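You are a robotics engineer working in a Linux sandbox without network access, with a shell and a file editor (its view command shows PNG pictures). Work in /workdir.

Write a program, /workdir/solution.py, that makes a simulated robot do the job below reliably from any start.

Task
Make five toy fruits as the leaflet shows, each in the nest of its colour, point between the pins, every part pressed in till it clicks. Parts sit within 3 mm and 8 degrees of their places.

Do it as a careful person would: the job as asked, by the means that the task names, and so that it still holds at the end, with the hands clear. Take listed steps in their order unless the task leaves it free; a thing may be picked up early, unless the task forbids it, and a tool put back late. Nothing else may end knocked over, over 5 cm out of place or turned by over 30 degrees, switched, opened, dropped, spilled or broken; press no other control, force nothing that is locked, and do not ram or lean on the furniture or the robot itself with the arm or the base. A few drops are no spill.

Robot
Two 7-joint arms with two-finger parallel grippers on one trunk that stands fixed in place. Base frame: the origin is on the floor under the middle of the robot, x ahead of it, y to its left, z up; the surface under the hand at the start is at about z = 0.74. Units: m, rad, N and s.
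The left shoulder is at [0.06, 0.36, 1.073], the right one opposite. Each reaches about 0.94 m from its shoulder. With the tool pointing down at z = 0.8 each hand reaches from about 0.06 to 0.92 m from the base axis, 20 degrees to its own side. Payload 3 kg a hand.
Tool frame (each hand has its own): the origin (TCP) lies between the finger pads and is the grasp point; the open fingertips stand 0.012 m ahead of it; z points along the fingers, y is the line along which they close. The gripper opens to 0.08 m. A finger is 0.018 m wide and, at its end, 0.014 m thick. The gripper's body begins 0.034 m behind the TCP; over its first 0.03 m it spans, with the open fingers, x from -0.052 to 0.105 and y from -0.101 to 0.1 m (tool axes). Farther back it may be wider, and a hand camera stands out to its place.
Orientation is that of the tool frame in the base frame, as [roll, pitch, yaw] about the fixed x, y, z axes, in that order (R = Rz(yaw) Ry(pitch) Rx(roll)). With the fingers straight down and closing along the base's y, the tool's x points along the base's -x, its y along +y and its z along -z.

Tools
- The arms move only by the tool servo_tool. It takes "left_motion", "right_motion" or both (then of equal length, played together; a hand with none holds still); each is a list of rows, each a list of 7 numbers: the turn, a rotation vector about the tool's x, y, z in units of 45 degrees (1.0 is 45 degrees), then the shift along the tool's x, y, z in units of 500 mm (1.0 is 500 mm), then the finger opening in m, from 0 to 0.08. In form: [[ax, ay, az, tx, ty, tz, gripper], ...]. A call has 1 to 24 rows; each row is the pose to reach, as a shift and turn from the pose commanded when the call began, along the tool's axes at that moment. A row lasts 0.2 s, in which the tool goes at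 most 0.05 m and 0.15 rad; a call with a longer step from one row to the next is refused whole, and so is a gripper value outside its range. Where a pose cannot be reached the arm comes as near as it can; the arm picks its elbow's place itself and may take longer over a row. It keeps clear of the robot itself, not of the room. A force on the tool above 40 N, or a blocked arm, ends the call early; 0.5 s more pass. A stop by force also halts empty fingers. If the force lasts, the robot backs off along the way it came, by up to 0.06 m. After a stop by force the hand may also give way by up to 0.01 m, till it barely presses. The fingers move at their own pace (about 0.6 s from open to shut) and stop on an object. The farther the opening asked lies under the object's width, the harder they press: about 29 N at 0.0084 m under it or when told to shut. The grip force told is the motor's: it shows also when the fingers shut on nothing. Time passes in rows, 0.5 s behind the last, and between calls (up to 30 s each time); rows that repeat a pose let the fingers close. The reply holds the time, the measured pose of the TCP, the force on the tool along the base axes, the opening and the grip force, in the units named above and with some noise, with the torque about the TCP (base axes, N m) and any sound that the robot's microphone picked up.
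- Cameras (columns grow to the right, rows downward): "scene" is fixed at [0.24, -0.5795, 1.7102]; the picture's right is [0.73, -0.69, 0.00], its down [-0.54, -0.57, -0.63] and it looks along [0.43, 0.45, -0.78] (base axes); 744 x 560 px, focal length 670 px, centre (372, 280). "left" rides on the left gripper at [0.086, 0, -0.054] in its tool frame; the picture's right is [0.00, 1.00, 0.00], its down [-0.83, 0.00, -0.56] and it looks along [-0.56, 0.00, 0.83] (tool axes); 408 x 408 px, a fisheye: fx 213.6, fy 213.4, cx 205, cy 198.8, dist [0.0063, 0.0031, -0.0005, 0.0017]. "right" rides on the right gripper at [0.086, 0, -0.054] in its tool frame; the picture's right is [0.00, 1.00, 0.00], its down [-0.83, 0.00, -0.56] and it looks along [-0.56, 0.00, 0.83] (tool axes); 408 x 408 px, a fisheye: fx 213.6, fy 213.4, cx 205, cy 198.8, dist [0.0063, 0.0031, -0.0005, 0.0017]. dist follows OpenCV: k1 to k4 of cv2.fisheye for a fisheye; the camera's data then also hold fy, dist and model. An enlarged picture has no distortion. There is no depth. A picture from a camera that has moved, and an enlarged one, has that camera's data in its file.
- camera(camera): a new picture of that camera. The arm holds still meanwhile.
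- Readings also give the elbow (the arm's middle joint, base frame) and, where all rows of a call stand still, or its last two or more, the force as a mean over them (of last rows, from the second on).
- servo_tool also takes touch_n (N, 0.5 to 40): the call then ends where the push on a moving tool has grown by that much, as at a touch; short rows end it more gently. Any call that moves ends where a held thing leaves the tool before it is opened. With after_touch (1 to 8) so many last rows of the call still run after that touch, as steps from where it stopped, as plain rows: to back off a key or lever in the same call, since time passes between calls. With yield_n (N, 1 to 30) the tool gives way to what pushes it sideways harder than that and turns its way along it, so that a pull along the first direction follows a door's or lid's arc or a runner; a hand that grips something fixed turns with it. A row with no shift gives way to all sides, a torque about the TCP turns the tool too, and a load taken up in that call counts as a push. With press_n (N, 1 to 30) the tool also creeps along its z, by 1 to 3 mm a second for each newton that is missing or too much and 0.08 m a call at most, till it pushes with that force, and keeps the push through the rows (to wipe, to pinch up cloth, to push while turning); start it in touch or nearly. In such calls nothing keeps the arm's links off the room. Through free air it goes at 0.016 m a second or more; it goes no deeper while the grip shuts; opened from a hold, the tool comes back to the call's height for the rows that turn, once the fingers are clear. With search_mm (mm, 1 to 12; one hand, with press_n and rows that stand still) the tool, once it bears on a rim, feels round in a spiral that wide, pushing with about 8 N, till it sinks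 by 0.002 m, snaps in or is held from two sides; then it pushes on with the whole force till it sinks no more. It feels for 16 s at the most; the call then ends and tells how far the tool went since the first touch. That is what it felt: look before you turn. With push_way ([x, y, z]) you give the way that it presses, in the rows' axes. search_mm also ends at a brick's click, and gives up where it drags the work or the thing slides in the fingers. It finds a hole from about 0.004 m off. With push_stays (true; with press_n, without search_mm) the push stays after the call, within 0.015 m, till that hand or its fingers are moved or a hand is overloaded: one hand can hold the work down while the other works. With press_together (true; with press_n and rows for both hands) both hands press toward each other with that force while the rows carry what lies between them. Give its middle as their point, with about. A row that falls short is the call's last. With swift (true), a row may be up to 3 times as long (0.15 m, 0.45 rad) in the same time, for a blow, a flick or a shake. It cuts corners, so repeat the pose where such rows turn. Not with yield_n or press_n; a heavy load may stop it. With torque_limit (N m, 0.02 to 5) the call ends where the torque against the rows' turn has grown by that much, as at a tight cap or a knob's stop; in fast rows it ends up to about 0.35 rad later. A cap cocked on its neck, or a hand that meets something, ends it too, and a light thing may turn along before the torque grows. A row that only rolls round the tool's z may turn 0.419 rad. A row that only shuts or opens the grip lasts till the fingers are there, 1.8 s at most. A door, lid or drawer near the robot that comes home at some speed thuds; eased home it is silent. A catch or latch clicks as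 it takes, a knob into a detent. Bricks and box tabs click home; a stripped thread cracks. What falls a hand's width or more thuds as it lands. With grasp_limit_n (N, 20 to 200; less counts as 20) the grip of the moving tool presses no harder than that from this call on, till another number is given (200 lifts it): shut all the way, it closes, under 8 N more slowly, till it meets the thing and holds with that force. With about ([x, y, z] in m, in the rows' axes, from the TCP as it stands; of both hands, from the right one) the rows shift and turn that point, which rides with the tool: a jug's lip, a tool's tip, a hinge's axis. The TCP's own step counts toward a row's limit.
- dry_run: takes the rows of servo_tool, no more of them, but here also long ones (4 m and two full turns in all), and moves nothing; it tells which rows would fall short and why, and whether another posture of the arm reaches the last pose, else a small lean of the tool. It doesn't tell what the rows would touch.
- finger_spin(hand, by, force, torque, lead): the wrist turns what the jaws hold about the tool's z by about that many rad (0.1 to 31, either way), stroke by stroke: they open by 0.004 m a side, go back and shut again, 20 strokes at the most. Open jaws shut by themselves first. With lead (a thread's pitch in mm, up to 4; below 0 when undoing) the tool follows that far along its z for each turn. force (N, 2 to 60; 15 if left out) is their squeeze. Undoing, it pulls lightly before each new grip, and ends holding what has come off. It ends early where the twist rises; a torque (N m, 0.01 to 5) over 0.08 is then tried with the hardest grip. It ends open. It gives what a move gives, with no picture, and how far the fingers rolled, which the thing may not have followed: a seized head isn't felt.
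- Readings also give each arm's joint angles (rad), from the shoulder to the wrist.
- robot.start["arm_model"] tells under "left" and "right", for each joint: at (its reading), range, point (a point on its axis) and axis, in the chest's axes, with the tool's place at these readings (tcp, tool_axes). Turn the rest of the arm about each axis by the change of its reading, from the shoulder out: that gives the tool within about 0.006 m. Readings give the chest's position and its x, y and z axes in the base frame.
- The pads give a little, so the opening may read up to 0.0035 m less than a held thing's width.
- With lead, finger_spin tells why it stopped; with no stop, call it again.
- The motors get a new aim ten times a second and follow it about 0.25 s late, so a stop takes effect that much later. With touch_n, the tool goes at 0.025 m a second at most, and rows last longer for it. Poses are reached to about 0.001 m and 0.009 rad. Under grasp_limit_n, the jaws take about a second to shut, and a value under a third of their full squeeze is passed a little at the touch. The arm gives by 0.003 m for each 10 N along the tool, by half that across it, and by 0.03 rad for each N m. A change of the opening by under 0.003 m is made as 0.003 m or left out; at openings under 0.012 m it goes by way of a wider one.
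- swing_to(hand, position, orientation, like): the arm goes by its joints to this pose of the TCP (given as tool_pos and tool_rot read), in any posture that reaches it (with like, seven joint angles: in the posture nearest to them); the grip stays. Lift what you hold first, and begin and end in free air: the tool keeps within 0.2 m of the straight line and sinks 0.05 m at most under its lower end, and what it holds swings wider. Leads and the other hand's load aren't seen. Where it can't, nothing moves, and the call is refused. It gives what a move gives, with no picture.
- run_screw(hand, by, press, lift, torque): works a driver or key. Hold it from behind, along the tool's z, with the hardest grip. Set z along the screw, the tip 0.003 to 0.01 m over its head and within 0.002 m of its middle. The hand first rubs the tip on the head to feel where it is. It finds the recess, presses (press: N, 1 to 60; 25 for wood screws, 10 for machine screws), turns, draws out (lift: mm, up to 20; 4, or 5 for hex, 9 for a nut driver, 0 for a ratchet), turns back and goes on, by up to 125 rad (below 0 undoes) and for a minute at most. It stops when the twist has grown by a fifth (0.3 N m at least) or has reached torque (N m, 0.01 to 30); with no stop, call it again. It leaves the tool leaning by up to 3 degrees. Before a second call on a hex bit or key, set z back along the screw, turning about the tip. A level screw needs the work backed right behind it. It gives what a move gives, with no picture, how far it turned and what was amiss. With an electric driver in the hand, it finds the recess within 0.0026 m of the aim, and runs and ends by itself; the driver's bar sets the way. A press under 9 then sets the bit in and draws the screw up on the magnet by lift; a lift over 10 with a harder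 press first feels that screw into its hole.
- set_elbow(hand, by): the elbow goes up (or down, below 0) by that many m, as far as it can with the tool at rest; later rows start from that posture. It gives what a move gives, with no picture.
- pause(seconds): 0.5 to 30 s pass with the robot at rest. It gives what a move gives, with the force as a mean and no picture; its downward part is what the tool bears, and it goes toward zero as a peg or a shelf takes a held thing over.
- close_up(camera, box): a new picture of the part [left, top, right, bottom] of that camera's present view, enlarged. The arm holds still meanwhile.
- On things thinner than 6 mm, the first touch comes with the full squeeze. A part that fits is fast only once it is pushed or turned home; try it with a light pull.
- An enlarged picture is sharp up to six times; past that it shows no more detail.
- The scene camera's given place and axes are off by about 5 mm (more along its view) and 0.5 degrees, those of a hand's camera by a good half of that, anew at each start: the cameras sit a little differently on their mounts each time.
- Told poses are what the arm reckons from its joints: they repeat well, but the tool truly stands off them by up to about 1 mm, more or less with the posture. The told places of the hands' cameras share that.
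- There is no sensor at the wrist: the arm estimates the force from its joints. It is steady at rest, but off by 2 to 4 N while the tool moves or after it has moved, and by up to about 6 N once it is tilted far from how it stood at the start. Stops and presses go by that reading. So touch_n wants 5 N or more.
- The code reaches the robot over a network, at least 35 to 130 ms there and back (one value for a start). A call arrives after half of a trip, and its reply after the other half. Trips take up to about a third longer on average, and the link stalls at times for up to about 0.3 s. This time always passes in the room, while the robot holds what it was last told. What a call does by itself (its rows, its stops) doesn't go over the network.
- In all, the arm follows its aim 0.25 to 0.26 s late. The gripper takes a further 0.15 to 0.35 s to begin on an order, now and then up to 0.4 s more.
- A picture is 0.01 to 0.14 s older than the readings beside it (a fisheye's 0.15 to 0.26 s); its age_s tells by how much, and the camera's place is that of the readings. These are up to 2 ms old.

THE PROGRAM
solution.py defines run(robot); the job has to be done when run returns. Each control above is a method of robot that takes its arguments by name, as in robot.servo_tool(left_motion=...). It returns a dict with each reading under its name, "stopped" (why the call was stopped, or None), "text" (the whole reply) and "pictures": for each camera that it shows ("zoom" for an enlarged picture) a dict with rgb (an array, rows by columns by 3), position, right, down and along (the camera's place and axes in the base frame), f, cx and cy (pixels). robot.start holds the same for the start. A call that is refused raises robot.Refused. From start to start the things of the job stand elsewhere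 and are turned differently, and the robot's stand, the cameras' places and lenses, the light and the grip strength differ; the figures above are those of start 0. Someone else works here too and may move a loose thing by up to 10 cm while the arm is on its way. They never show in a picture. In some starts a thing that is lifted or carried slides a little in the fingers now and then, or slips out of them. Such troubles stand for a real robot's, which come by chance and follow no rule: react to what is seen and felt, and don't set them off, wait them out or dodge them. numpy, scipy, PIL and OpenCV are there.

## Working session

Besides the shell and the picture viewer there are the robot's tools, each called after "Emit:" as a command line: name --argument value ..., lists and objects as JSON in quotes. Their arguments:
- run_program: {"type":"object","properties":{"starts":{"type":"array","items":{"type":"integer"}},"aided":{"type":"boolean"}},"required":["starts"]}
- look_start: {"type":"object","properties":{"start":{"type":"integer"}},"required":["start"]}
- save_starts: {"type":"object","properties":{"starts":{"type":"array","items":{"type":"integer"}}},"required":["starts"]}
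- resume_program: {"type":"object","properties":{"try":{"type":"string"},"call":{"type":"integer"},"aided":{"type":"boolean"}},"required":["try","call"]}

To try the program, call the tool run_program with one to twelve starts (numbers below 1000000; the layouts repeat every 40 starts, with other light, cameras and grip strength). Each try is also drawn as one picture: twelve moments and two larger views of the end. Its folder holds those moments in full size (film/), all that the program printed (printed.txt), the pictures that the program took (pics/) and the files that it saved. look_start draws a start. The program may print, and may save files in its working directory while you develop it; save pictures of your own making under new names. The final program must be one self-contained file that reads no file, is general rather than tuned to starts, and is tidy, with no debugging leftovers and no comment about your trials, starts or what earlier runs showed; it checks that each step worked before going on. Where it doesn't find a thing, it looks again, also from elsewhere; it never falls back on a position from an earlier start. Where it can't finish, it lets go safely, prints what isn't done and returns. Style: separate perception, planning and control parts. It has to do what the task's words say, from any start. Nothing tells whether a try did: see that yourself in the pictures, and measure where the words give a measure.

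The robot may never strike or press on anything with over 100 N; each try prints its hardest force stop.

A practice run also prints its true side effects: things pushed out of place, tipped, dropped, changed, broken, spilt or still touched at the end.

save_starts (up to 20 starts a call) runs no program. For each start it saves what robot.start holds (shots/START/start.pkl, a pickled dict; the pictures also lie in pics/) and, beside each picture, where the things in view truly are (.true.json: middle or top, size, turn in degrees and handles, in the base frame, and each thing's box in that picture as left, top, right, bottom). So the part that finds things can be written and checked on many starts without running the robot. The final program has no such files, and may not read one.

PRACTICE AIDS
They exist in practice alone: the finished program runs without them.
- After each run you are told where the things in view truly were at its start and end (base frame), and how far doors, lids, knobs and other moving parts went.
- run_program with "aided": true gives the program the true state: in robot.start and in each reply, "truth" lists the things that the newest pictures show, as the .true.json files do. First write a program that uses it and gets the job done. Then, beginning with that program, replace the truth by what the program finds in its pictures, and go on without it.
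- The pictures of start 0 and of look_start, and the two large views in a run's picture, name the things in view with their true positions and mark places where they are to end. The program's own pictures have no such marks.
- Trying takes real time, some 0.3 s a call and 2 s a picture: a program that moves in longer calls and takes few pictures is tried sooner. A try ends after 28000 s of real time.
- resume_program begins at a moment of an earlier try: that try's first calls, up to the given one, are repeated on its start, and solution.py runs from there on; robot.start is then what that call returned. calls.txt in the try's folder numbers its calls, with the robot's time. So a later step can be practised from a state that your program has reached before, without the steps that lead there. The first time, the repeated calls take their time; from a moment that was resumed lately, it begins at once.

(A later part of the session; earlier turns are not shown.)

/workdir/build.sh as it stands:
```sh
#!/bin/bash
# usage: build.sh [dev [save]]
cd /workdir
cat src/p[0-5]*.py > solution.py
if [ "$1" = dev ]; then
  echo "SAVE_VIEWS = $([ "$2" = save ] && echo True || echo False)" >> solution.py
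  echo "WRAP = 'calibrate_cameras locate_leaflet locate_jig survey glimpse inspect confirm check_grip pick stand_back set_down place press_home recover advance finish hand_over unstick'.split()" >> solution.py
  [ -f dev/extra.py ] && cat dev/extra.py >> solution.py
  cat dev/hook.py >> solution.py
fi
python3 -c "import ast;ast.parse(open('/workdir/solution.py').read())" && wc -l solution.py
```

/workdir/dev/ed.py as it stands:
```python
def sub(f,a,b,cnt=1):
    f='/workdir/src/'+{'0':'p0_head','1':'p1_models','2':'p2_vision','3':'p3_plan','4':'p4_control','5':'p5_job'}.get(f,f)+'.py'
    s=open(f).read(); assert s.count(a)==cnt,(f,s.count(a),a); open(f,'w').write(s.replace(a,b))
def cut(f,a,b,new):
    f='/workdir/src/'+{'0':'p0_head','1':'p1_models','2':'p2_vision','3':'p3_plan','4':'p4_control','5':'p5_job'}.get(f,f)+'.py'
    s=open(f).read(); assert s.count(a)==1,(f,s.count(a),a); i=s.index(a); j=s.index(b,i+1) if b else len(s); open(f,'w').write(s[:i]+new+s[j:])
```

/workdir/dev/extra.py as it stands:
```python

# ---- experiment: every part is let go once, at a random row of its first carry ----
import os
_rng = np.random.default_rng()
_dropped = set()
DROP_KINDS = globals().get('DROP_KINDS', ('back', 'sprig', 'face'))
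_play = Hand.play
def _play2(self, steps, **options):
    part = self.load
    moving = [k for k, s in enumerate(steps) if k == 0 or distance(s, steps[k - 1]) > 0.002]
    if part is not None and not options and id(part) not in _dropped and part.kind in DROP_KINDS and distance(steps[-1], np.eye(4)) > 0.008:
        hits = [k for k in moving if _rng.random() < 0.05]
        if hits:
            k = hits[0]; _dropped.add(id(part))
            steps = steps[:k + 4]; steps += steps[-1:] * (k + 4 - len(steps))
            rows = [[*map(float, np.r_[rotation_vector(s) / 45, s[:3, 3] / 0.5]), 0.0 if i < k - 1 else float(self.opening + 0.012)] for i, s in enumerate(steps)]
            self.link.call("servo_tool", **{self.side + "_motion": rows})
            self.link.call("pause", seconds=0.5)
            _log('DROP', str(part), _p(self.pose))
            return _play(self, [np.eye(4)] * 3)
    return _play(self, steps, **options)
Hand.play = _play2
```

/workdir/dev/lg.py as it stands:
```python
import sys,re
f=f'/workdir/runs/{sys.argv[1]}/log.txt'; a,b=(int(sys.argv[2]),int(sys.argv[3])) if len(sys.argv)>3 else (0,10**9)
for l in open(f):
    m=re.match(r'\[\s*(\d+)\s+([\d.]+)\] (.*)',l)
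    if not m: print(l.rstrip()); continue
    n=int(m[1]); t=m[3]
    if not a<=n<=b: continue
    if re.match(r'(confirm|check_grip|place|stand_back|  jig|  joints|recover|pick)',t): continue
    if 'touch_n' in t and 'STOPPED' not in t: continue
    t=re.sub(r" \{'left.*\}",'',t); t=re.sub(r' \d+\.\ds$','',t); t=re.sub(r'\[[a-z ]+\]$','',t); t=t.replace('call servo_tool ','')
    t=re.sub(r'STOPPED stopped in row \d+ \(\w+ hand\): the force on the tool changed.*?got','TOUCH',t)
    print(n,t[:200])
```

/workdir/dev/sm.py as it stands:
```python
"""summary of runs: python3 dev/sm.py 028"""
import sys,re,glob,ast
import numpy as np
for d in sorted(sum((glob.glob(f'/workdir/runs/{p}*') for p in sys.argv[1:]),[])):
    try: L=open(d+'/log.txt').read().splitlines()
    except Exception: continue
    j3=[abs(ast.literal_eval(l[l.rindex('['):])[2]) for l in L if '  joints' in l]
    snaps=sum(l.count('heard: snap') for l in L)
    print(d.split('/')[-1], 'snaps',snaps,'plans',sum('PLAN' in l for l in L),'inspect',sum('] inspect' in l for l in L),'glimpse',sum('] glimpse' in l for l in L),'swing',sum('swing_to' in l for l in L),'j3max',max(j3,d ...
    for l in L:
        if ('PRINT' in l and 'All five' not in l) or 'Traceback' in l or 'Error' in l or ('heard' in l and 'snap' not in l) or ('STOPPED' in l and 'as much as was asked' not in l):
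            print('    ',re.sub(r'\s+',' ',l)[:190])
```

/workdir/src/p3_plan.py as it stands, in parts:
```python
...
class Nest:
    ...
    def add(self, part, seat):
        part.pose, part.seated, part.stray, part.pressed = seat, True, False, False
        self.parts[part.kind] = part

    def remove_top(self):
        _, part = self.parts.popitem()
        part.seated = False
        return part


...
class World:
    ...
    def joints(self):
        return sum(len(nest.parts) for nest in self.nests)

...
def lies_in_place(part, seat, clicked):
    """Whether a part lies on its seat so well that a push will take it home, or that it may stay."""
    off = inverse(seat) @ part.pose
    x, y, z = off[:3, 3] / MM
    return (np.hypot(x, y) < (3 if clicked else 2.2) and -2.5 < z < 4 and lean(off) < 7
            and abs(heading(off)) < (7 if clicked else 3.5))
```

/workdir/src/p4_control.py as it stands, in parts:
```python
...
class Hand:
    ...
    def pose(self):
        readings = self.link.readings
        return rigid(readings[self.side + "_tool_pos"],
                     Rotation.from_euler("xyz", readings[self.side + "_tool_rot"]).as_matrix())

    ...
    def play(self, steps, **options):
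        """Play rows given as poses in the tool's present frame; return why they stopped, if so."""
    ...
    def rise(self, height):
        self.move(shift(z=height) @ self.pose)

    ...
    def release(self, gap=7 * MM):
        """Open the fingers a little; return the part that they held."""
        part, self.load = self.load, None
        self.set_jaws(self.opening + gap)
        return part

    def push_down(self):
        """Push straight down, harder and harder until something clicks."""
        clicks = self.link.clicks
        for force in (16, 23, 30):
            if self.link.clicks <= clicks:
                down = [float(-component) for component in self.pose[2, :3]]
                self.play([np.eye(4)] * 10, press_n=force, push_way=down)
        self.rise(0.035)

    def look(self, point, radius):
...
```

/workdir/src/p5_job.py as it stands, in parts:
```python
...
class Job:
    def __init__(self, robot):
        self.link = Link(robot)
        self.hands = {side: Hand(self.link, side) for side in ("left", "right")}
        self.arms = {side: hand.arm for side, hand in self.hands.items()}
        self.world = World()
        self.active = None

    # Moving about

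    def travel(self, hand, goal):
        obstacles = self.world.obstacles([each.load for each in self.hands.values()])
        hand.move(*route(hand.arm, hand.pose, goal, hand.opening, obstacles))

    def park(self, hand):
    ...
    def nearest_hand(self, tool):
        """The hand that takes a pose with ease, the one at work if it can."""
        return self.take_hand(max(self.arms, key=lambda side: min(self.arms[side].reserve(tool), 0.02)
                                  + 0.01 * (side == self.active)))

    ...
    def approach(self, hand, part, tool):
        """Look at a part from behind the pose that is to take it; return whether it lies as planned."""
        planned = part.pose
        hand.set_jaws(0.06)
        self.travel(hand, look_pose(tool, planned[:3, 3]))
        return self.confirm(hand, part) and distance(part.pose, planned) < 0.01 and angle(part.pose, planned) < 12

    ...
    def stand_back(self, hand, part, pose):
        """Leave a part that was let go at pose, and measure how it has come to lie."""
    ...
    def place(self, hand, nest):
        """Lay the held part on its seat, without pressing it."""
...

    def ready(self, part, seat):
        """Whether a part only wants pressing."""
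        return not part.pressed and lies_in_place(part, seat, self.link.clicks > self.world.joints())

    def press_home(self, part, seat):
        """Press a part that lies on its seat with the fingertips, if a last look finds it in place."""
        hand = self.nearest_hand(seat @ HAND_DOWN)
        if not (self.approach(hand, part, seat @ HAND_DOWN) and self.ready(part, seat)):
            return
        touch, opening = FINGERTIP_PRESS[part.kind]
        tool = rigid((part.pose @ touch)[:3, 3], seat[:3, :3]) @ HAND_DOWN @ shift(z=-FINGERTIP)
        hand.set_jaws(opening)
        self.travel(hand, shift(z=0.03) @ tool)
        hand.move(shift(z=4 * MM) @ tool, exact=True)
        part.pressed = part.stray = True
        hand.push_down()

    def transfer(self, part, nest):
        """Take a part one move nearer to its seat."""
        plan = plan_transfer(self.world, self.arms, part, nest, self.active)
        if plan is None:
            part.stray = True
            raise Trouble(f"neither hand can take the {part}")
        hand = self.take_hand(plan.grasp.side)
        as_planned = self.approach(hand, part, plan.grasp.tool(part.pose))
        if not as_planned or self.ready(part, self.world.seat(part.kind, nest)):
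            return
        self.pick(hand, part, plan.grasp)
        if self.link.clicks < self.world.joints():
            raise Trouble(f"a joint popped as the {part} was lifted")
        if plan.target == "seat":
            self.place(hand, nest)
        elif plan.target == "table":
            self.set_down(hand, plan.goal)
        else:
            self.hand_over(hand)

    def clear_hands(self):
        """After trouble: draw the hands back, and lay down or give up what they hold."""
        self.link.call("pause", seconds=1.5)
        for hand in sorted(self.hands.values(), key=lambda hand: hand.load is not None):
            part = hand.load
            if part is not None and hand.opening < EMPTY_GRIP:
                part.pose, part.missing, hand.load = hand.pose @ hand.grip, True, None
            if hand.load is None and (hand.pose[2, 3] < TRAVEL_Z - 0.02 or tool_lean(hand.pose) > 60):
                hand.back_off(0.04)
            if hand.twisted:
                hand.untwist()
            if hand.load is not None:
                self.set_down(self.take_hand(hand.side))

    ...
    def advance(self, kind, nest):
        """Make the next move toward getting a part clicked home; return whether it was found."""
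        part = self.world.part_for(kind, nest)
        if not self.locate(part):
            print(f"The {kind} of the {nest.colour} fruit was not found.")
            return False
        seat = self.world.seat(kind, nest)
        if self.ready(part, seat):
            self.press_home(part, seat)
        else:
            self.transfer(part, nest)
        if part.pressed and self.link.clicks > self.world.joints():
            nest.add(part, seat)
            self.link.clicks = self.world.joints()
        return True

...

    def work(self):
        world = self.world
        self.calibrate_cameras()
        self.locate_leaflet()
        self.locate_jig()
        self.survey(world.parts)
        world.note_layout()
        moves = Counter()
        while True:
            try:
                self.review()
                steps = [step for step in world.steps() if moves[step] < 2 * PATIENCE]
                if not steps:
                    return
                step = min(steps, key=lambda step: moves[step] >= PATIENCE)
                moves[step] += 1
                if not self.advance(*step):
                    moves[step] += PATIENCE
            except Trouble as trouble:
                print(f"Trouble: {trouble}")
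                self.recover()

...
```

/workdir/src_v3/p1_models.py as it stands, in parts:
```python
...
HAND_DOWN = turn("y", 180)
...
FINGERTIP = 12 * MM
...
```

```bash
cd /workdir/dev && python3 - <<'E'
from ed import *
sub('4','''                self.play([np.eye(4)] * 10, press_n=force, push_way=down)
        self.rise(0.035)
''','''                self.play([np.eye(4)] * 10, press_n=force, push_way=down)
''')
cut('5','    def ready(self, part, seat):','        touch, opening = FINGERTIP','''    def ready(self, part, nest):
        """Whether a part only wants pressing."""
        return not part.pressed and lies_in_place(part, self.world.seat(part.kind, nest), self.new_joints > 0)

    def press_home(self, part, nest):
        """Press a part that lies on its seat with the fingertips, if a last look finds it in place."""
        seat = self.world.seat(part.kind, nest)
        hand = self.nearest_hand(seat @ HAND_DOWN)
        if not (self.approach(hand, part, seat @ HAND_DOWN) and self.ready(part, nest)):
            return
''')
sub('5','''        hand.push_down()
''','''        hand.push_down()
        if self.new_joints > 0:
            nest.add(part, seat)
            self.link.clicks = self.world.joints()
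        hand.rise(0.035)
''')
sub('5','self.ready(part, self.world.seat(part.kind, nest)):','self.ready(part, nest):')
sub('5','''        if self.link.clicks < self.world.joints():
            raise''','''        if self.new_joints < 0:
            raise''')
cut('5','''        seat = self.world.seat(kind, nest)
        if self.ready(part, seat):''','    def work(self):','''        if self.ready(part, nest):
            self.press_home(part, nest)
        else:
            self.transfer(part, nest)
        return True

    def review(self):
        """After a joint was heard to pop, go over the topmost parts until the loose one is found."""
        for nest in self.world.nests:
            if nest.parts and self.new_joints < 0:
                part = nest.remove_top()
                self.press_home(part, nest)
                if part.pressed:
                    nest.add(part, self.world.seat(part.kind, nest))
        self.link.clicks = max(self.link.clicks, self.world.joints())

''')
sub('5','''        self.active = None

''','''        self.active = None

    @property
    def new_joints(self):
        """How many more joints were heard to close than are on record; below 0 after one has popped."""
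        return self.link.clicks - self.world.joints()

''')
sub('5','''            if hand.load is None and (hand.pose[2, 3] <''','''            if hand.load is not None and self.new_joints > 0:
                self.stand_back(hand, hand.release(), hand.pose @ hand.grip)
            if hand.load is None and (hand.pose[2, 3] <''')
E
cd .. && ./build.sh dev
```

```text
1854 solution.py
```

Emit:
run_program --starts '[5,11]' --aided true

```text
start 5: the program ran to its end; ended at 1804 s after 1332 calls; force stops 0; side effects: none; picture: runs/046_start5/film.png
truly, at the start (base frame, m): orange back shell middle [0.515, 0.118, 0.752], turned -35.0 degrees; dark leaf sprig middle [0.788, -0.04, 0.758], turned -75.0 degrees; orange face shell middle [0.733, -0.412, 0.768], turned -94.0 degrees; yellow back shell middle [0.652, 0.122, 0.752], turned -75.0 degrees; dark leaf sprig middle [0.8, -0.099, 0.758], turned -86.0 degrees; yellow face shell middle [0.802, -0.42, 0.768], turned -39.0 degrees; red back shell middle [0.549, 0.069, 0.752], turned 10.0 degrees; dark leaf sprig middle [0.813, -0.161, 0.758], turned -77.0 degrees; red face shell middle [0.671, -0.426, 0.768], turned -64.0 degrees; purple back shell middle [0.609, 0.171, 0.752], turned 100.0 degrees; dark leaf sprig middle [0.825, -0.223, 0.758], turned -71.0 degrees; purple face shell middle [0.7, -0.487, 0.768], turned -124.0 degrees; green back shell middle [0.584, 0.117, 0.752], turned -120.0 degrees; dark leaf sprig middle [0.837, -0.282, 0.758], turned -82.0 degrees; green face shell middle [0.762, -0.468, 0.768], turned -59.0 degrees; small steel tray middle [0.579, 0.118, 0.747], turned 30.0 degrees
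truly, at the end (base frame, m): orange back shell middle [0.678, -0.01, 0.762], turned -89.0 degrees; dark leaf sprig middle [0.655, -0.01, 0.771], turned -92.0 degrees; orange face shell middle [0.678, -0.01, 0.78], turned -87.0 degrees; yellow back shell middle [0.678, -0.072, 0.762], turned -89.0 degrees; dark leaf sprig middle [0.655, -0.072, 0.771], turned -90.0 degrees; yellow face shell middle [0.678, -0.072, 0.78], turned -89.0 degrees; red back shell middle [0.678, -0.134, 0.762], turned -91.0 degrees; dark leaf sprig middle [0.655, -0.134, 0.771], turned -91.0 degrees; red face shell middle [0.678, -0.134, 0.78], turned -90.0 degrees; purple back shell middle [0.678, -0.196, 0.762], turned -90.0 degrees; dark leaf sprig middle [0.655, -0.196, 0.771], turned -88.0 degrees; purple face shell middle [0.678, -0.196, 0.78], turned -89.0 degrees; green back shell middle [0.678, -0.258, 0.762], turned -90.0 degrees; dark leaf sprig middle [0.655, -0.258, 0.771], turned -90.0 degrees; green face shell middle [0.678, -0.258, 0.78], turned -90.0 degrees; peg board middle [0.735, -0.439, 0.756], turned -74.0 degrees
Trouble: the orange back shell slipped out of the fingers
Trouble: the sprig slipped out of the fingers
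Trouble: the red back shell slipped out of the fingers
Trouble: the purple back shell slipped out of the fingers
Trouble: the green back shell slipped out of the fingers
Trouble: the sprig slipped out of the fingers
Trouble: the sprig slipped out of the fingers
Trouble: the yellow face shell slipped out of the fingers
Trouble: the red face shell slipped out of the fingers
Trouble: the green face shell slipped out of the fingers
All five fruits are made.
calls 1332 time 1804.5

start 11: the program ran to its end; ended at 4220 s after 2786 calls; force stops 2, the hardest at 55 N; side effects: none; picture: runs/046_start11/film.png
truly, at the start (base frame, m): orange back shell middle [0.569, 0.256, 0.752], turned -34.0 degrees; dark leaf sprig middle [0.759, 0.019, 0.758], turned -87.0 degrees; orange face shell middle [0.731, -0.35, 0.768], turned -97.0 degrees; yellow back shell middle [0.706, 0.26, 0.752], turned -74.0 degrees; dark leaf sprig middle [0.759, -0.042, 0.758], turned -98.0 degrees; yellow face shell middle [0.799, -0.362, 0.768], turned -42.0 degrees; red back shell middle [0.604, 0.206, 0.752], turned 11.0 degrees; dark leaf sprig middle [0.758, -0.105, 0.758], turned -89.0 degrees; red face shell middle [0.668, -0.361, 0.768], turned -67.0 degrees; purple back shell middle [0.664, 0.309, 0.752], turned 101.0 degrees; dark leaf sprig middle [0.757, -0.168, 0.758], turned -83.0 degrees; purple face shell middle [0.694, -0.424, 0.768], turned -127.0 degrees; green back shell middle [0.638, 0.255, 0.752], turned -119.0 degrees; dark leaf sprig middle [0.757, -0.228, 0.758], turned -94.0 degrees; green face shell middle [0.757, -0.408, 0.768], turned -62.0 degrees; small steel tray middle [0.634, 0.255, 0.747], turned 31.0 degrees
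truly, at the end (base frame, m): orange back shell middle [0.678, 0.04, 0.762], turned -90.0 degrees; dark leaf sprig middle [0.734, -0.007, 0.746], turned -46.0 degrees; orange face shell middle [0.731, -0.351, 0.768], turned -97.0 degrees; yellow back shell middle [0.678, -0.022, 0.762], turned -87.0 degrees; dark leaf sprig middle [0.655, -0.023, 0.771], turned -85.0 degrees; yellow face shell middle [0.678, -0.022, 0.78], turned -86.0 degrees; red back shell middle [0.678, -0.084, 0.762], turned -90.0 degrees; dark leaf sprig middle [0.655, -0.084, 0.771], turned -92.0 degrees; red face shell middle [0.678, -0.084, 0.78], turned -90.0 degrees; purple back shell middle [0.678, -0.146, 0.762], turned -90.0 degrees; dark leaf sprig middle [0.798, -0.132, 0.742], turned -12.0 degrees; purple face shell middle [0.694, -0.424, 0.768], turned -127.0 degrees; green back shell middle [0.678, -0.208, 0.762], turned -92.0 degrees; dark leaf sprig middle [0.655, -0.207, 0.771], turned -94.0 degrees; green face shell middle [0.678, -0.208, 0.78], turned -90.0 degrees; small steel tray middle [0.634, 0.255, 0.747], turned 30.0 degrees
omething beside the sprig
Trouble: the fingers met something beside the sprig
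Trouble: the fingers met something beside the sprig
Trouble: the fingers missed the sprig
Trouble: the fingers met something beside the sprig
Trouble: the fingers met something beside the sprig
Trouble: the sprig slipped out of the fingers
Trouble: the yellow face shell slipped out of the fingers
Trouble: the red face shell slipped out of the fingers
Trouble: the fingers met something beside the red face shell
Trouble: the fingers met something beside the red face shell
Trouble: the fingers met something beside the red face shell
Trouble: the fingers met something beside the red face shell
Trouble: the fingers met something beside the red face shell
Trouble: the green face shell slipped out of the fingers
Trouble: the fingers met something beside the green face shell
Trouble: the fingers met something beside the green face shell
Trouble: the fingers met something beside the green face shell
Trouble: the fingers met something beside the sprig
Trouble: the fingers met something beside the sprig
Trouble: the fingers met something beside the sprig
Trouble: the fingers missed the sprig
Trouble: the fingers missed the sprig
Trouble: the fingers met something beside the sprig
Trouble: the fingers met something beside the sprig
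Trouble: the fingers met something beside the sprig
Trouble: the fingers missed the sprig
Trouble: the fingers met something beside the sprig
Trouble: the fingers met something beside the sprig
Trouble: the fingers met something beside the sprig
Trouble: the fingers met something beside the sprig
Trouble: the fingers met something beside the sprig
Trouble: the fingers met something beside the sprig
Trouble: the fingers missed the sprig
Trouble: neither hand can take the sprig
Trouble: neither hand can take the sprig
Trouble: neither hand can take the sprig
Trouble: neither hand can take the sprig
Trouble: neither hand can take the sprig
Trouble: neither hand can take the sprig
Trouble: neither hand can take the sprig
Trouble: neither hand can take the sprig
Trouble: neither hand can take the sprig
Trouble: neither hand can take the sprig
Trouble: neither hand can take the sprig
Trouble: neither hand can take the sprig
Trouble: neither hand can take the sprig
Trouble: neither hand can take the sprig
Trouble: neither hand can take the sprig
Trouble: neither hand can take the sprig
Not done: orange sprig, orange face, purple sprig, purple face
calls 2786 time 4220.0
```

```bash
cd /workdir && python3 dev/lg.py 046_start11 | grep "DROP\|PLAN sprig\|PRINT\|TOUCH\|STOPPED" | cut -c1-150 | sed -n 1,110p
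```

```text
72 DROP orange back shell (624.2,59.2,831.0) h-175.2 l179.7
73 PRINT Trouble: the orange back shell slipped out of the fingers
154 PLAN sprig at (760.2,19.7,757.5) h3.1 l6.3: left LEAF_HOLD az0 p0  -> seat cost 19
165 DROP sprig (674.4,40.0,830.4) h-179.8 l180.0
166 PRINT Trouble: the sprig slipped out of the fingers
259 PLAN sprig at (731.7,-13.0,744.5) h-119.6 l159.3: None
259 PRINT Trouble: neither hand can take the sprig
359 PLAN sprig at (732.3,-13.3,745.1) h-119.1 l159.0: None
359 PRINT Trouble: neither hand can take the sprig
369 PLAN sprig at (732.1,-13.5,744.4) h-119.6 l159.0: None
369 PRINT Trouble: neither hand can take the sprig
471 PLAN sprig at (732.0,-13.3,745.0) h-119.5 l159.3: left EXTRA az-36.5 p-180 F -> table cost 361
480 PRINT Trouble: the left arm fell short
483 PLAN sprig at (732.0,-13.3,745.0) h-119.5 l159.3: right EXTRA az-36.5 p-180  -> table cost 390
492    {} STOPPED stopped in row 3 (right hand): the force on the tool passed its limit at 55 N (the readings are from after the stop); the commanded 
492 PRINT Trouble: the right arm stopped in row 3 (right hand): the force on the tool passed its limit at 55 N (the readings are from after the stop);
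494 PLAN sprig at (730.8,-14.2,746.6) h-120.4 l158.2: None
494 PRINT Trouble: neither hand can take the sprig
505 PLAN sprig at (731.6,-13.1,744.9) h-119.9 l158.2: None
505 PRINT Trouble: neither hand can take the sprig
616 PLAN sprig at (731.7,-13.1,744.2) h-121.6 l17.0: left EXTRA az36.5 p5  -> table cost 165
623    {} STOPPED stopped in row 3 (left hand): the force on the tool passed its limit at 40 N (the readings are from after the stop); the commanded p
623 PRINT Trouble: the left arm stopped in row 3 (left hand): the force on the tool passed its limit at 40 N (the readings are from after the stop); t
625 PLAN sprig at (731.7,-13.1,744.2) h-121.6 l17.0: right EXTRA az36.5 p5 F -> table cost 194
641 PLAN sprig at (731.5,-13.0,744.3) h-121.7 l18.0: right EXTRA az36.5 p5 F -> table cost 188
650    {'touch_n': 7} TOUCH [] [-0.3, -1.9, -0.6] [0.715, 0.0026, 0.7698] 0.0143
650 PRINT Trouble: the fingers met something beside the sprig
652 PLAN sprig at (731.5,-13.0,744.3) h-121.7 l18.0: right EXTRA az36.5 p15 F -> table cost 231
666 PLAN sprig at (731.6,-13.1,744.3) h-121.9 l18.6: right EXTRA az36.5 p5 F -> table cost 244
675    {'touch_n': 7} TOUCH [] [0.7, -1.0, 0.3] [0.7154, 0.0026, 0.7702] 0.0147
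675 PRINT Trouble: the fingers met something beside the sprig
677 PLAN sprig at (731.6,-13.1,744.3) h-121.9 l18.6: left EXTRA az36.5 p5  -> table cost 273
785 PLAN sprig at (732.6,-12.7,745.2) h-119.2 l158.4: None
785 PRINT Trouble: neither hand can take the sprig
888 PLAN sprig at (732.4,-12.9,745.2) h-119.0 l158.0: None
888 PRINT Trouble: neither hand can take the sprig
903 DROP yellow back shell (629.6,-21.5,831.7) h180.0 l179.7
904 PRINT Trouble: the yellow back shell slipped out of the fingers
993 DROP red back shell (614.0,93.0,829.0) h-130.1 l180.0
994 PRINT Trouble: the red back shell slipped out of the fingers
1049    {'touch_n': 7} TOUCH [] [-0.2, 1.6, 1.9] [0.5707, 0.2283, 0.7571] 0.0381
1075    {'touch_n': 6} TOUCH [] [-0.1, -2.2, 1.4] [0.5307, 0.0162, 0.7625] 0.0329
1153 DROP purple back shell (636.5,-21.1,830.0) h133.7 l175.1
1154 PRINT Trouble: the purple back shell slipped out of the fingers
1257 DROP green back shell (672.2,-206.3,806.6) h159.8 l158.4
1258 PRINT Trouble: the green back shell slipped out of the fingers
1353 PLAN sprig at (759.1,-42.0,758.3) h-7.7 l6.0: right LEAF_HOLD az0 p5  -> seat cost 7
1370 DROP sprig (645.2,-23.8,780.8) h-176.7 l174.8
1390 PLAN sprig at (758.1,-105.0,757.5) h1.4 l6.0: right LEAF_HOLD az0 p0  -> seat cost 3
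1407 DROP sprig (645.0,-84.7,780.6) h-179.8 l179.5
1465 PLAN sprig at (666.7,-81.6,772.1) h-174.4 l173.0: left LEAF_HOLD az0 p175  -> other hand cost 139
1480 PRINT Trouble: the sprig has shifted in the fingers
1490    {'touch_n': 6} TOUCH [] [-1.7, 1.7, 0.9] [0.5191, 0.016, 0.7528] 0.0388
1494 PLAN sprig at (528.5,15.9,742.7) h0.2 l173.4: left ROOT_HOLD az0 p-170 F -> other hand cost 138
1503    {'touch_n': 7} TOUCH [] [-1.6, 0.3, 0.1] [0.5242, 0.0163, 0.7542] 0.0427
1511 PRINT Trouble: the sprig has shifted in the fingers
1519    {'touch_n': 6} STOPPED stopped in row 12 (left hand): the held thing left the tool; the commanded pose is now the measured one [] [-1.0, 1.0, 
1523 PLAN sprig at (528.7,12.0,742.5) h3.4 l173.7: left ROOT_HOLD az0 p-170 F -> other hand cost 143
1530    {'touch_n': 7} TOUCH [] [-1.5, 2.6, 0.1] [0.5253, 0.0115, 0.7545] 0.0423
1532 PRINT Trouble: the fingers missed the sprig
1534 PLAN sprig at (528.9,12.0,742.1) h3.5 l173.2: left ROOT_HOLD az0 p-170  -> other hand cost 173
1539 PLAN sprig at (529.7,22.5,742.9) h-6.4 l173.4: left ROOT_HOLD az0 p-170  -> other hand cost 157
1546    {'touch_n': 7} TOUCH [] [-1.2, 2.5, 2.3] [0.5261, 0.0221, 0.7543] 0.0423
1561    {} STOPPED stopped in row 1 (left hand): the held thing left the tool; the commanded pose is now the measured one [] [-0.5, 0.0, -1.1] [0.5281
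1571    {'touch_n': 6} TOUCH [] [-0.6, -1.9, -0.2] [0.5308, 0.0163, 0.7521] 0.0178
1598    {'touch_n': 6} TOUCH [] [0.0, 1.5, 1.4] [0.5199, 0.0157, 0.7521] 0.0385
1602 PLAN sprig at (522.1,13.5,742.3) h-14.3 l173.4: left ROOT_HOLD az0 p-170 F -> other hand cost 143
1611    {'touch_n': 7} TOUCH [] [-0.5, 1.2, 1.7] [0.5173, 0.0156, 0.7545] 0.0423
1613 PRINT Trouble: the fingers missed the sprig
1615 PLAN sprig at (521.1,14.0,742.0) h-14.4 l173.2: left ROOT_HOLD az0 p-170  -> other hand cost 183
1620 PLAN sprig at (520.6,5.5,742.8) h3.8 l173.5: left ROOT_HOLD az0 p-170  -> other hand cost 162
1627    {'touch_n': 7} TOUCH [] [0.2, 0.6, 0.7] [0.5175, 0.0054, 0.754] 0.0427
1643    {} STOPPED stopped in row 2 (left hand): the held thing left the tool; the commanded pose is now the measured one [] [0.0, -1.6, -1.2] [0.5277
1653    {'touch_n': 6} TOUCH [] [-0.4, -0.8, -0.3] [0.5319, 0.0158, 0.7691] 0.0024
1668 PLAN sprig at (514.8,28.7,741.7) h-6.9 l5.8: right ROOT_HOLD az0 p-10  -> seat cost 23
1702 PLAN sprig at (757.7,-167.8,757.5) h7.3 l6.5: right LEAF_HOLD az0 p10  -> seat cost 22
1715 DROP sprig (683.9,-147.2,825.8) h-179.8 l170.0
1716 PRINT Trouble: the sprig slipped out of the fingers
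1751 PLAN sprig at (797.0,-134.5,741.4) h-104.4 l173.7: right ROOT_HOLD az0 p-180  -> other hand cost 263
1757    {'touch_n': 7} TOUCH [] [0.0, -1.5, 0.7] [0.7977, -0.1325, 0.7686] 0.043
1757 PRINT Trouble: the fingers met something beside the sprig
1759 PLAN sprig at (796.8,-135.1,742.6) h-104.8 l173.3: right EXTRA az36.5 p170  -> table cost 260
1768 PRINT Trouble: the fingers missed the sprig
1770 PLAN sprig at (796.7,-134.3,741.5) h-104.5 l173.6: right EXTRA az-36.5 p175 F -> table cost 289
1779    {'touch_n': 7} TOUCH [] [-1.3, -2.4, -0.4] [0.7865, -0.1199, 0.7667] 0.0161
1779 PRINT Trouble: the fingers met something beside the sprig
1781 PLAN sprig at (796.9,-133.0,742.5) h-104.5 l172.9: right ROOT_HOLD az0 p175  -> other hand cost 272
1789    {'touch_n': 7} TOUCH [] [-0.7, -1.5, 0.0] [0.7965, -0.1349, 0.768] 0.0427
1789 PRINT Trouble: the fingers met something beside the sprig
1791 PLAN sprig at (797.0,-134.8,742.6) h-104.3 l173.2: right EXTRA az36.5 p170  -> table cost 309
1800 PRINT Trouble: the fingers missed the sprig
1802 PLAN sprig at (796.5,-134.5,741.9) h-104.0 l173.3: right EXTRA az-36.5 p175  -> table cost 313
1811    {'touch_n': 7} TOUCH [] [-0.9, -1.8, 1.2] [0.7865, -0.123, 0.7574] 0.0178
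1811 PRINT Trouble: the fingers met something beside the sprig
1813 PLAN sprig at (798.3,-135.5,744.1) h-104.7 l172.3: right ROOT_HOLD az0 p-180  -> other hand cost 321
1821    {'touch_n': 7} TOUCH [] [-0.8, -1.6, 0.2] [0.7977, -0.1329, 0.7687] 0.0427
1821 PRINT Trouble: the fingers met something beside the sprig
1823 PLAN sprig at (797.4,-134.7,742.9) h-104.4 l173.2: right EXTRA az36.5 p160  -> table cost 340
1831    {'touch_n': 7} TOUCH [] [-0.8, 0.4, -0.3] [0.8118, -0.131, 0.7552] 0.0147
1831 PRINT Trouble: the fingers met something beside the sprig
1833 PLAN sprig at (798.5,-133.3,740.7) h-104.0 l173.7: right EXTRA az-36.5 p-180  -> table cost 344
1842    {'touch_n': 7} TOUCH [] [-0.5, -1.2, 1.3] [0.7858, -0.1195, 0.7679] 0.0185
1842 PRINT Trouble: the fingers met something beside the sprig
1844 PLAN sprig at (798.4,-135.1,744.0) h-104.7 l172.4: right ROOT_HOLD az0 p175  -> other hand cost 348
1852    {'touch_n': 7} TOUCH [] [-0.7, -2.5, 0.8] [0.7968, -0.1349, 0.7681] 0.043
1852 PRINT Trouble: the fingers met something beside the sprig
1854 PLAN sprig at (797.1,-135.0,742.4) h-104.5 l173.2: right EXTRA az-36.5 p-180 F -> table cost 365
1864    {'touch_n': 7} TOUCH [] [-1.0, -0.8, 1.2] [0.7854, -0.118, 0.7677] 0.0175
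1864 PRINT Trouble: the fingers met something beside the sprig
1866 PLAN sprig at (797.0,-132.6,742.0) h-104.6 l173.0: right ROOT_HOLD az0 p165  -> other hand cost 384
```

```bash
cd /workdir && rm dev/extra.py && ./build.sh dev
```

```text
1832 solution.py
```

Emit:
run_program --starts '[40,41,42,43,44,45]'

```text
start 40: the program ran to its end; ended at 1213 s after 817 calls; force stops 0; side effects: none; picture: runs/047_start40/film.png
truly, at the start (base frame, m): orange back shell middle [0.614, 0.143, 0.752], turned -50.0 degrees; dark leaf sprig middle [0.813, -0.034, 0.758], turned -76.0 degrees; orange face shell middle [0.836, -0.474, 0.768], turned -118.0 degrees; yellow back shell middle [0.747, 0.11, 0.752], turned -90.0 degrees; dark leaf sprig middle [0.823, -0.094, 0.758], turned -87.0 degrees; yellow face shell middle [0.895, -0.51, 0.768], turned -63.0 degrees; red back shell middle [0.633, 0.086, 0.752], turned -5.0 degrees; dark leaf sprig middle [0.834, -0.156, 0.758], turned -78.0 degrees; red face shell middle [0.774, -0.461, 0.768], turned -88.0 degrees; purple back shell middle [0.719, 0.169, 0.752], turned 85.0 degrees; dark leaf sprig middle [0.844, -0.218, 0.758], turned -72.0 degrees; purple face shell middle [0.775, -0.529, 0.768], turned -148.0 degrees; green back shell middle [0.68, 0.123, 0.752], turned -135.0 degrees; dark leaf sprig middle [0.854, -0.278, 0.758], turned -83.0 degrees; green face shell middle [0.839, -0.537, 0.768], turned -83.0 degrees; sprig rest middle [0.833, -0.156, 0.748], turned -80.0 degrees
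truly, at the end (base frame, m): orange back shell middle [0.728, -0.06, 0.762], turned -90.0 degrees; dark leaf sprig middle [0.705, -0.06, 0.771], turned -90.0 degrees; orange face shell middle [0.728, -0.06, 0.78], turned -89.0 degrees; yellow back shell middle [0.728, -0.122, 0.762], turned -90.0 degrees; dark leaf sprig middle [0.705, -0.122, 0.771], turned -90.0 degrees; yellow face shell middle [0.728, -0.122, 0.78], turned -90.0 degrees; red back shell middle [0.728, -0.184, 0.762], turned -89.0 degrees; dark leaf sprig middle [0.705, -0.184, 0.771], turned -91.0 degrees; red face shell middle [0.728, -0.184, 0.78], turned -90.0 degrees; purple back shell middle [0.728, -0.246, 0.762], turned -91.0 degrees; dark leaf sprig middle [0.705, -0.246, 0.771], turned -90.0 degrees; purple face shell middle [0.728, -0.246, 0.78], turned -92.0 degrees; green back shell middle [0.728, -0.308, 0.762], turned -89.0 degrees; dark leaf sprig middle [0.705, -0.308, 0.771], turned -89.0 degrees; green face shell middle [0.728, -0.308, 0.78], turned -90.0 degrees; blender jug middle [0.665, 0.7, 0.776], turned -90.0 degrees
Trouble: the orange back shell slipped out of the fingers
All five fruits are made.
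calls 817 time 1213.2

start 41: the program ran to its end; ended at 890 s after 656 calls; force stops 0; side effects: none; picture: runs/047_start41/film.png
truly, at the start (base frame, m): orange back shell middle [0.621, 0.127, 0.752], turned -55.0 degrees; dark leaf sprig middle [0.763, -0.051, 0.758], turned -80.0 degrees; orange face shell middle [0.778, -0.445, 0.768], turned -122.0 degrees; yellow back shell middle [0.751, 0.082, 0.752], turned -95.0 degrees; dark leaf sprig middle [0.769, -0.111, 0.758], turned -91.0 degrees; yellow face shell middle [0.834, -0.484, 0.768], turned -67.0 degrees; red back shell middle [0.636, 0.068, 0.752], turned -10.0 degrees; dark leaf sprig middle [0.776, -0.174, 0.758], turned -82.0 degrees; red face shell middle [0.716, -0.428, 0.768], turned -92.0 degrees; purple back shell middle [0.729, 0.143, 0.752], turned 80.0 degrees; dark leaf sprig middle [0.782, -0.236, 0.758], turned -76.0 degrees; purple face shell middle [0.713, -0.496, 0.768], turned -152.0 degrees; green back shell middle [0.685, 0.102, 0.752], turned -140.0 degrees; dark leaf sprig middle [0.788, -0.296, 0.758], turned -87.0 degrees; green face shell middle [0.777, -0.508, 0.768], turned -87.0 degrees; sprig rest middle [0.776, -0.173, 0.748], turned -84.0 degrees
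truly, at the end (base frame, m): orange back shell middle [0.678, -0.06, 0.762], turned -88.0 degrees; dark leaf sprig middle [0.655, -0.061, 0.771], turned -86.0 degrees; orange face shell middle [0.678, -0.06, 0.78], turned -87.0 degrees; yellow back shell middle [0.678, -0.122, 0.762], turned -90.0 degrees; dark leaf sprig middle [0.655, -0.122, 0.771], turned -91.0 degrees; yellow face shell middle [0.678, -0.122, 0.78], turned -90.0 degrees; dark leaf sprig middle [0.655, -0.185, 0.771], turned -88.0 degrees; red face shell middle [0.678, -0.184, 0.78], turned -89.0 degrees; purple back shell middle [0.678, -0.246, 0.762], turned -90.0 degrees; dark leaf sprig middle [0.655, -0.246, 0.771], turned -89.0 degrees; purple face shell middle [0.678, -0.246, 0.78], turned -89.0 degrees; green back shell middle [0.678, -0.308, 0.762], turned -89.0 degrees; dark leaf sprig middle [0.655, -0.308, 0.771], turned -89.0 degrees; green face shell middle [0.678, -0.308, 0.78], turned -88.0 degrees; blender jug middle [0.615, 0.7, 0.776], turned -90.0 degrees; peg board middle [0.767, -0.472, 0.756], turned -102.0 degrees
All five fruits are made.
calls 656 time 890.5

start 42: the program ran to its end; ended at 1164 s after 785 calls; force stops 0; side effects: none; picture: runs/047_start42/film.png
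truly, at the start (base frame, m): orange back shell middle [0.733, 0.192, 0.752], turned -66.0 degrees; dark leaf sprig middle [0.766, 0.026, 0.758], turned -80.0 degrees; orange face shell middle [0.644, -0.43, 0.768], turned -115.0 degrees; yellow back shell middle [0.852, 0.123, 0.752], turned -106.0 degrees; dark leaf sprig middle [0.772, -0.034, 0.758], turned -91.0 degrees; yellow face shell middle [0.705, -0.462, 0.768], turned -60.0 degrees; red back shell middle [0.736, 0.131, 0.752], turned -21.0 degrees; dark leaf sprig middle [0.779, -0.097, 0.758], turned -82.0 degrees; red face shell middle [0.58, -0.421, 0.768], turned -85.0 degrees; purple back shell middle [0.841, 0.187, 0.752], turned 69.0 degrees; dark leaf sprig middle [0.786, -0.159, 0.758], turned -76.0 degrees; purple face shell middle [0.586, -0.489, 0.768], turned -145.0 degrees; green back shell middle [0.791, 0.154, 0.752], turned -151.0 degrees; dark leaf sprig middle [0.792, -0.22, 0.758], turned -87.0 degrees; green face shell middle [0.651, -0.493, 0.768], turned -80.0 degrees; sprig rest middle [0.779, -0.097, 0.748], turned -84.0 degrees
truly, at the end (base frame, m): orange back shell middle [0.678, -0.01, 0.762], turned -93.0 degrees; dark leaf sprig middle [0.655, -0.009, 0.771], turned -93.0 degrees; orange face shell middle [0.678, -0.01, 0.78], turned -95.0 degrees; yellow back shell middle [0.678, -0.072, 0.762], turned -92.0 degrees; dark leaf sprig middle [0.655, -0.071, 0.771], turned -92.0 degrees; yellow face shell middle [0.678, -0.072, 0.78], turned -92.0 degrees; red back shell middle [0.678, -0.134, 0.762], turned -87.0 degrees; dark leaf sprig middle [0.655, -0.136, 0.771], turned -85.0 degrees; red face shell middle [0.678, -0.134, 0.78], turned -87.0 degrees; purple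 back shell middle [0.678, -0.196, 0.762], turned -91.0 degrees; dark leaf sprig middle [0.655, -0.196, 0.771], turned -91.0 degrees; purple face shell middle [0.678, -0.196, 0.78], turned -90.0 degrees; green back shell middle [0.678, -0.258, 0.762], turned -90.0 degrees; dark leaf sprig middle [0.655, -0.258, 0.771], turned -90.0 degrees; green face shell middle [0.678, -0.258, 0.78], turned -89.0 degrees; peg board middle [0.636, -0.458, 0.756], turned -95.0 degrees
Trouble: the yellow back shell has shifted in the fingers
All five fruits are made.
calls 785 time 1163.5

start 43: the program ran to its end; ended at 919 s after 626 calls; force stops 0; side effects: none; picture: runs/047_start43/film.png
truly, at the start (base frame, m): orange back shell middle [0.657, 0.14, 0.752], turned -70.0 degrees; dark leaf sprig middle [0.778, -0.061, 0.758], turned -87.0 degrees; orange face shell middle [0.831, -0.408, 0.768], turned -97.0 degrees; yellow back shell middle [0.771, 0.064, 0.752], turned -110.0 degrees; dark leaf sprig middle [0.777, -0.122, 0.758], turned -98.0 degrees; yellow face shell middle [0.899, -0.42, 0.768], turned -42.0 degrees; red back shell middle [0.656, 0.079, 0.752], turned -25.0 degrees; dark leaf sprig middle [0.775, -0.185, 0.758], turned -89.0 degrees; red face shell middle [0.768, -0.418, 0.768], turned -67.0 degrees; purple back shell middle [0.765, 0.128, 0.752], turned 65.0 degrees; dark leaf sprig middle [0.774, -0.248, 0.758], turned -83.0 degrees; purple face shell middle [0.794, -0.481, 0.768], turned -127.0 degrees; green back shell middle [0.712, 0.099, 0.752], turned -155.0 degrees; dark leaf sprig middle [0.772, -0.308, 0.758], turned -94.0 degrees; green face shell middle [0.857, -0.465, 0.768], turned -62.0 degrees; sprig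 rest middle [0.775, -0.185, 0.748], turned -91.0 degrees
truly, at the end (base frame, m): orange back shell middle [0.678, -0.06, 0.762], turned -93.0 degrees; dark leaf sprig middle [0.655, -0.059, 0.771], turned -93.0 degrees; orange face shell middle [0.678, -0.06, 0.78], turned -92.0 degrees; yellow back shell middle [0.678, -0.122, 0.762], turned -87.0 degrees; dark leaf sprig middle [0.655, -0.123, 0.771], turned -89.0 degrees; yellow face shell middle [0.678, -0.122, 0.78], turned -87.0 degrees; red back shell middle [0.678, -0.184, 0.762], turned -91.0 degrees; dark leaf sprig middle [0.655, -0.184, 0.771], turned -90.0 degrees; red face shell middle [0.678, -0.184, 0.78], turned -92.0 degrees; purple back shell middle [0.678, -0.246, 0.762], turned -91.0 degrees; dark leaf sprig middle [0.655, -0.246, 0.771], turned -91.0 degrees; purple face shell middle [0.678, -0.246, 0.78], turned -91.0 degrees; green back shell middle [0.678, -0.308, 0.762], turned -89.0 degrees; dark leaf sprig middle [0.655, -0.309, 0.771], turned -88.0 degrees; green face shell middle [0.678, -0.308, 0.78], turned -88.0 degrees; blender jug middle [0.615, 0.7, 0.776], turned -90.0 degrees
All five fruits are made.
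calls 626 time 919.0

start 44: the program ran to its end; ended at 946 s after 667 calls; force stops 1, the hardest at 57 N; side effects: none; picture: runs/047_start44/film.png
truly, at the start (base frame, m): orange back shell middle [0.645, 0.177, 0.752], turned -78.0 degrees; dark leaf sprig middle [0.783, -0.041, 0.758], turned -88.0 degrees; orange face shell middle [0.621, -0.379, 0.768], turned -134.0 degrees; yellow back shell middle [0.747, 0.086, 0.752], turned -118.0 degrees; dark leaf sprig middle [0.782, -0.101, 0.758], turned -99.0 degrees; yellow face shell middle [0.668, -0.43, 0.768], turned -79.0 degrees; red back shell middle [0.636, 0.117, 0.752], turned -33.0 degrees; dark leaf sprig middle [0.78, -0.164, 0.758], turned -90.0 degrees; red face shell middle [0.564, -0.35, 0.768], turned -104.0 degrees; purple back shell middle [0.75, 0.151, 0.752], turned 57.0 degrees; dark leaf sprig middle [0.778, -0.227, 0.758], turned -84.0 degrees; purple face shell middle [0.547, -0.416, 0.768], turned -164.0 degrees; green back shell middle [0.694, 0.129, 0.752], turned -163.0 degrees; dark leaf sprig middle [0.776, -0.288, 0.758], turned -95.0 degrees; green face shell middle [0.607, -0.441, 0.768], turned -99.0 degrees; sprig rest middle [0.78, -0.164, 0.748], turned -92.0 degrees
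truly, at the end (base frame, m): orange back shell middle [0.678, -0.01, 0.762], turned -91.0 degrees; dark leaf sprig middle [0.655, -0.01, 0.771], turned -90.0 degrees; orange face shell middle [0.678, -0.01, 0.78], turned -90.0 degrees; yellow back shell middle [0.678, -0.072, 0.762], turned -90.0 degrees; dark leaf sprig middle [0.655, -0.073, 0.771], turned -88.0 degrees; yellow face shell middle [0.678, -0.072, 0.78], turned -90.0 degrees; red back shell middle [0.678, -0.134, 0.762], turned -89.0 degrees; dark leaf sprig middle [0.655, -0.135, 0.771], turned -88.0 degrees; red face shell middle [0.678, -0.134, 0.78], turned -89.0 degrees; purple back shell middle [0.678, -0.196, 0.762], turned -89.0 degrees; dark leaf sprig middle [0.655, -0.196, 0.771], turned -90.0 degrees; purple face shell middle [0.678, -0.196, 0.78], turned -90.0 degrees; green back shell middle [0.678, -0.258, 0.762], turned -91.0 degrees; dark leaf sprig middle [0.655, -0.258, 0.771], turned -91.0 degrees; green face shell middle [0.678, -0.258, 0.78], turned -90.0 degrees; peg board middle [0.605, -0.404, 0.756], turned -114.0 degrees
Trouble: the right arm stopped in row 3 (right hand): the force on the tool passed its limit at 57 N (the readings are from after the stop); the commanded pose is now the measured one
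All five fruits are made.
calls 667 time 946.2

start 45: the program ran to its end; ended at 966 s after 699 calls; force stops 0; side effects: none; picture: runs/047_start45/film.png
truly, at the start (base frame, m): orange back shell middle [0.515, 0.118, 0.752], turned -35.0 degrees; dark leaf sprig middle [0.788, -0.04, 0.758], turned -75.0 degrees; orange face shell middle [0.733, -0.412, 0.768], turned -94.0 degrees; yellow back shell middle [0.652, 0.122, 0.752], turned -75.0 degrees; dark leaf sprig middle [0.8, -0.099, 0.758], turned -86.0 degrees; yellow face shell middle [0.802, -0.42, 0.768], turned -39.0 degrees; red back shell middle [0.549, 0.069, 0.752], turned 10.0 degrees; dark leaf sprig middle [0.813, -0.161, 0.758], turned -77.0 degrees; red face shell middle [0.671, -0.426, 0.768], turned -64.0 degrees; purple back shell middle [0.609, 0.171, 0.752], turned 100.0 degrees; dark leaf sprig middle [0.825, -0.223, 0.758], turned -71.0 degrees; purple face shell middle [0.7, -0.487, 0.768], turned -124.0 degrees; green back shell middle [0.584, 0.117, 0.752], turned -120.0 degrees; dark leaf sprig middle [0.837, -0.282, 0.758], turned -82.0 degrees; green face shell middle [0.762, -0.468, 0.768], turned -59.0 degrees; sprig rest middle [0.813, -0.161, 0.748], turned -79.0 degrees
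truly, at the end (base frame, m): orange back shell middle [0.678, -0.01, 0.762], turned -90.0 degrees; dark leaf sprig middle [0.655, -0.01, 0.771], turned -90.0 degrees; orange face shell middle [0.678, -0.01, 0.78], turned -91.0 degrees; yellow back shell middle [0.678, -0.072, 0.762], turned -90.0 degrees; dark leaf sprig middle [0.655, -0.072, 0.771], turned -90.0 degrees; yellow face shell middle [0.678, -0.072, 0.78], turned -89.0 degrees; red back shell middle [0.678, -0.134, 0.762], turned -87.0 degrees; dark leaf sprig middle [0.655, -0.135, 0.771], turned -86.0 degrees; red face shell middle [0.678, -0.134, 0.78], turned -89.0 degrees; purple back shell middle [0.678, -0.196, 0.762], turned -93.0 degrees; dark leaf sprig middle [0.655, -0.195, 0.771], turned -92.0 degrees; purple face shell middle [0.678, -0.196, 0.78], turned -93.0 degrees; green back shell middle [0.678, -0.258, 0.762], turned -91.0 degrees; dark leaf sprig middle [0.655, -0.258, 0.771], turned -92.0 degrees; green face shell middle [0.678, -0.258, 0.78], turned -91.0 degrees; peg board middle [0.737, -0.441, 0.756], turned -74.0 degrees
All five fruits are made.
calls 699 time 966.4
```

```bash
cd /workdir; python3 dev/sm.py 047 | cut -c1-200; n=$(grep "passed its limit" runs/047_start44/log.txt | head -1 | sed 's/^\[ *\([0-9]*\).*/\1/'); python3 dev/lg.py 047_start44 $((n-14)) $((n+45)) | cut -c1-330
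```

```text
047_start40 snaps 15 plans 21 inspect 3 glimpse 7 swing 2 j3max 0.759 [ 817 1213.2] END cpu 85.698373099
     [ 104 111.2] call servo_tool {} STOPPED stopped in row 4 (right hand): the held thing left the tool; the commanded pose is now the measured one [] [-2.3, -1.5, -1.3] [0.7228, -0.0596, 0.8079
     [ 104 111.2] PRINT Trouble: the orange back shell slipped out of the fingers
047_start41 snaps 15 plans 18 inspect 0 glimpse 3 swing 0 j3max 0.347 [ 656  890.5] END cpu 50.072547273
047_start42 snaps 15 plans 24 inspect 2 glimpse 2 swing 1 j3max 0.749 [ 785 1163.5] END cpu 77.568147177
     [ 217 302.4] PRINT Trouble: the yellow back shell has shifted in the fingers
047_start43 snaps 15 plans 18 inspect 0 glimpse 2 swing 1 j3max 0.543 [ 626  919.0] END cpu 51.847417263
047_start44 snaps 15 plans 19 inspect 0 glimpse 2 swing 0 j3max 0.527 [ 667  946.2] END cpu 53.227469831
     [ 321 451.2] call servo_tool {} STOPPED stopped in row 3 (right hand): the force on the tool passed its limit at 57 N (the readings are from after the stop); the commanded pose is now the me
     [ 321 451.2] PRINT Trouble: the right arm stopped in row 3 (right hand): the force on the tool passed its limit at 57 N (the readings are from after the stop); the commanded pose is now the 
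047_start45 snaps 15 plans 21 inspect 0 glimpse 2 swing 0 j3max 0.513 [ 699  966.4] END cpu 54.429545391
308   find1 back green q0.86 (693.6,131.1,760.7) h-74.2 l0.6 
315   grip d[-0.3 -0.1  6.8] r[174.4 -34.2 -15.4] 0.032
319   find1 back green q0.61 (638.8,-260.8,811.3) h0.1 l0.2 
319   find1 back green q0.75 (639.4,-261.0,811.8) h-0.1 l3.3 
319   slide d[-0.2  0.1 -0. ] r[-3.1 -0.5 -0.3] 0.032
321    {} STOPPED stopped in row 3 (right hand): the force on the tool passed its limit at 57 N (the readings are from after the stop); the commanded pose is now the measured one [] [0.8, 2.3, 4.3] [0.680
321 PRINT Trouble: the right arm stopped in row 3 (right hand): the force on the tool passed its limit at 57 N (the readings are from after the stop); the commanded pose is now the measured one
322    call pause {'seconds': 1.5}  [] [7.2, 9.2, 6.8] [0.6807, -0.2528, 0.7878] 0.0055
322 set_down right
325    {'touch_n': 6} TOUCH [] [-0.3, -0.5, -0.4] [0.4923, 0.015, 0.7695] 0.0052
329   find1 back green q0.79 (487.2,8.0,756.5) h6.6 l0.9 
329 advance back green
329 PLAN green back shell at (487.2,8.0,756.5) h6.6 l0.9: right DEEP_HOLD az0 p0  -> seat cost 0
333   find1 back green q0.90 (486.6,8.1,756.2) h7.3 l0.5 
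338   grip d[-0.  -0.2  6.9] r[   0.2 -179.6    0.6] 0.0328
341   find1 back green q0.99 (631.9,-258.3,812.2) h0.2 l0.6 
341   find1 back green q0.99 (632.0,-258.3,812.2) h0.0 l0.7 
341   slide d[0.7 0.2 0.2] r[-0. -0. -0.] 0.0328
350   find1 back green q0.95 (675.2,-258.5,772.0) h4.1 l0.3 
350 advance back green
350 PLAN green back shell at (675.2,-258.5,772.0) h4.1 l0.3: right DEEP_HOLD az0 p0  -> seat cost 0
352   find1 back green q0.95 (675.2,-258.5,771.8) h4.2 l0.3 
359   grip d[-0.1  0.1  7.2] r[  0.2 180.   -0.4] 0.0328
362   find1 back green q0.95 (631.3,-258.0,812.1) h-0.1 l0.4 
362   find1 back green q0.98 (631.3,-257.9,812.1) h-0.5 l0.5 
362   slide d[ 0.8 -0.1 -0.4] r[-0.  0. -0.] 0.0328
```

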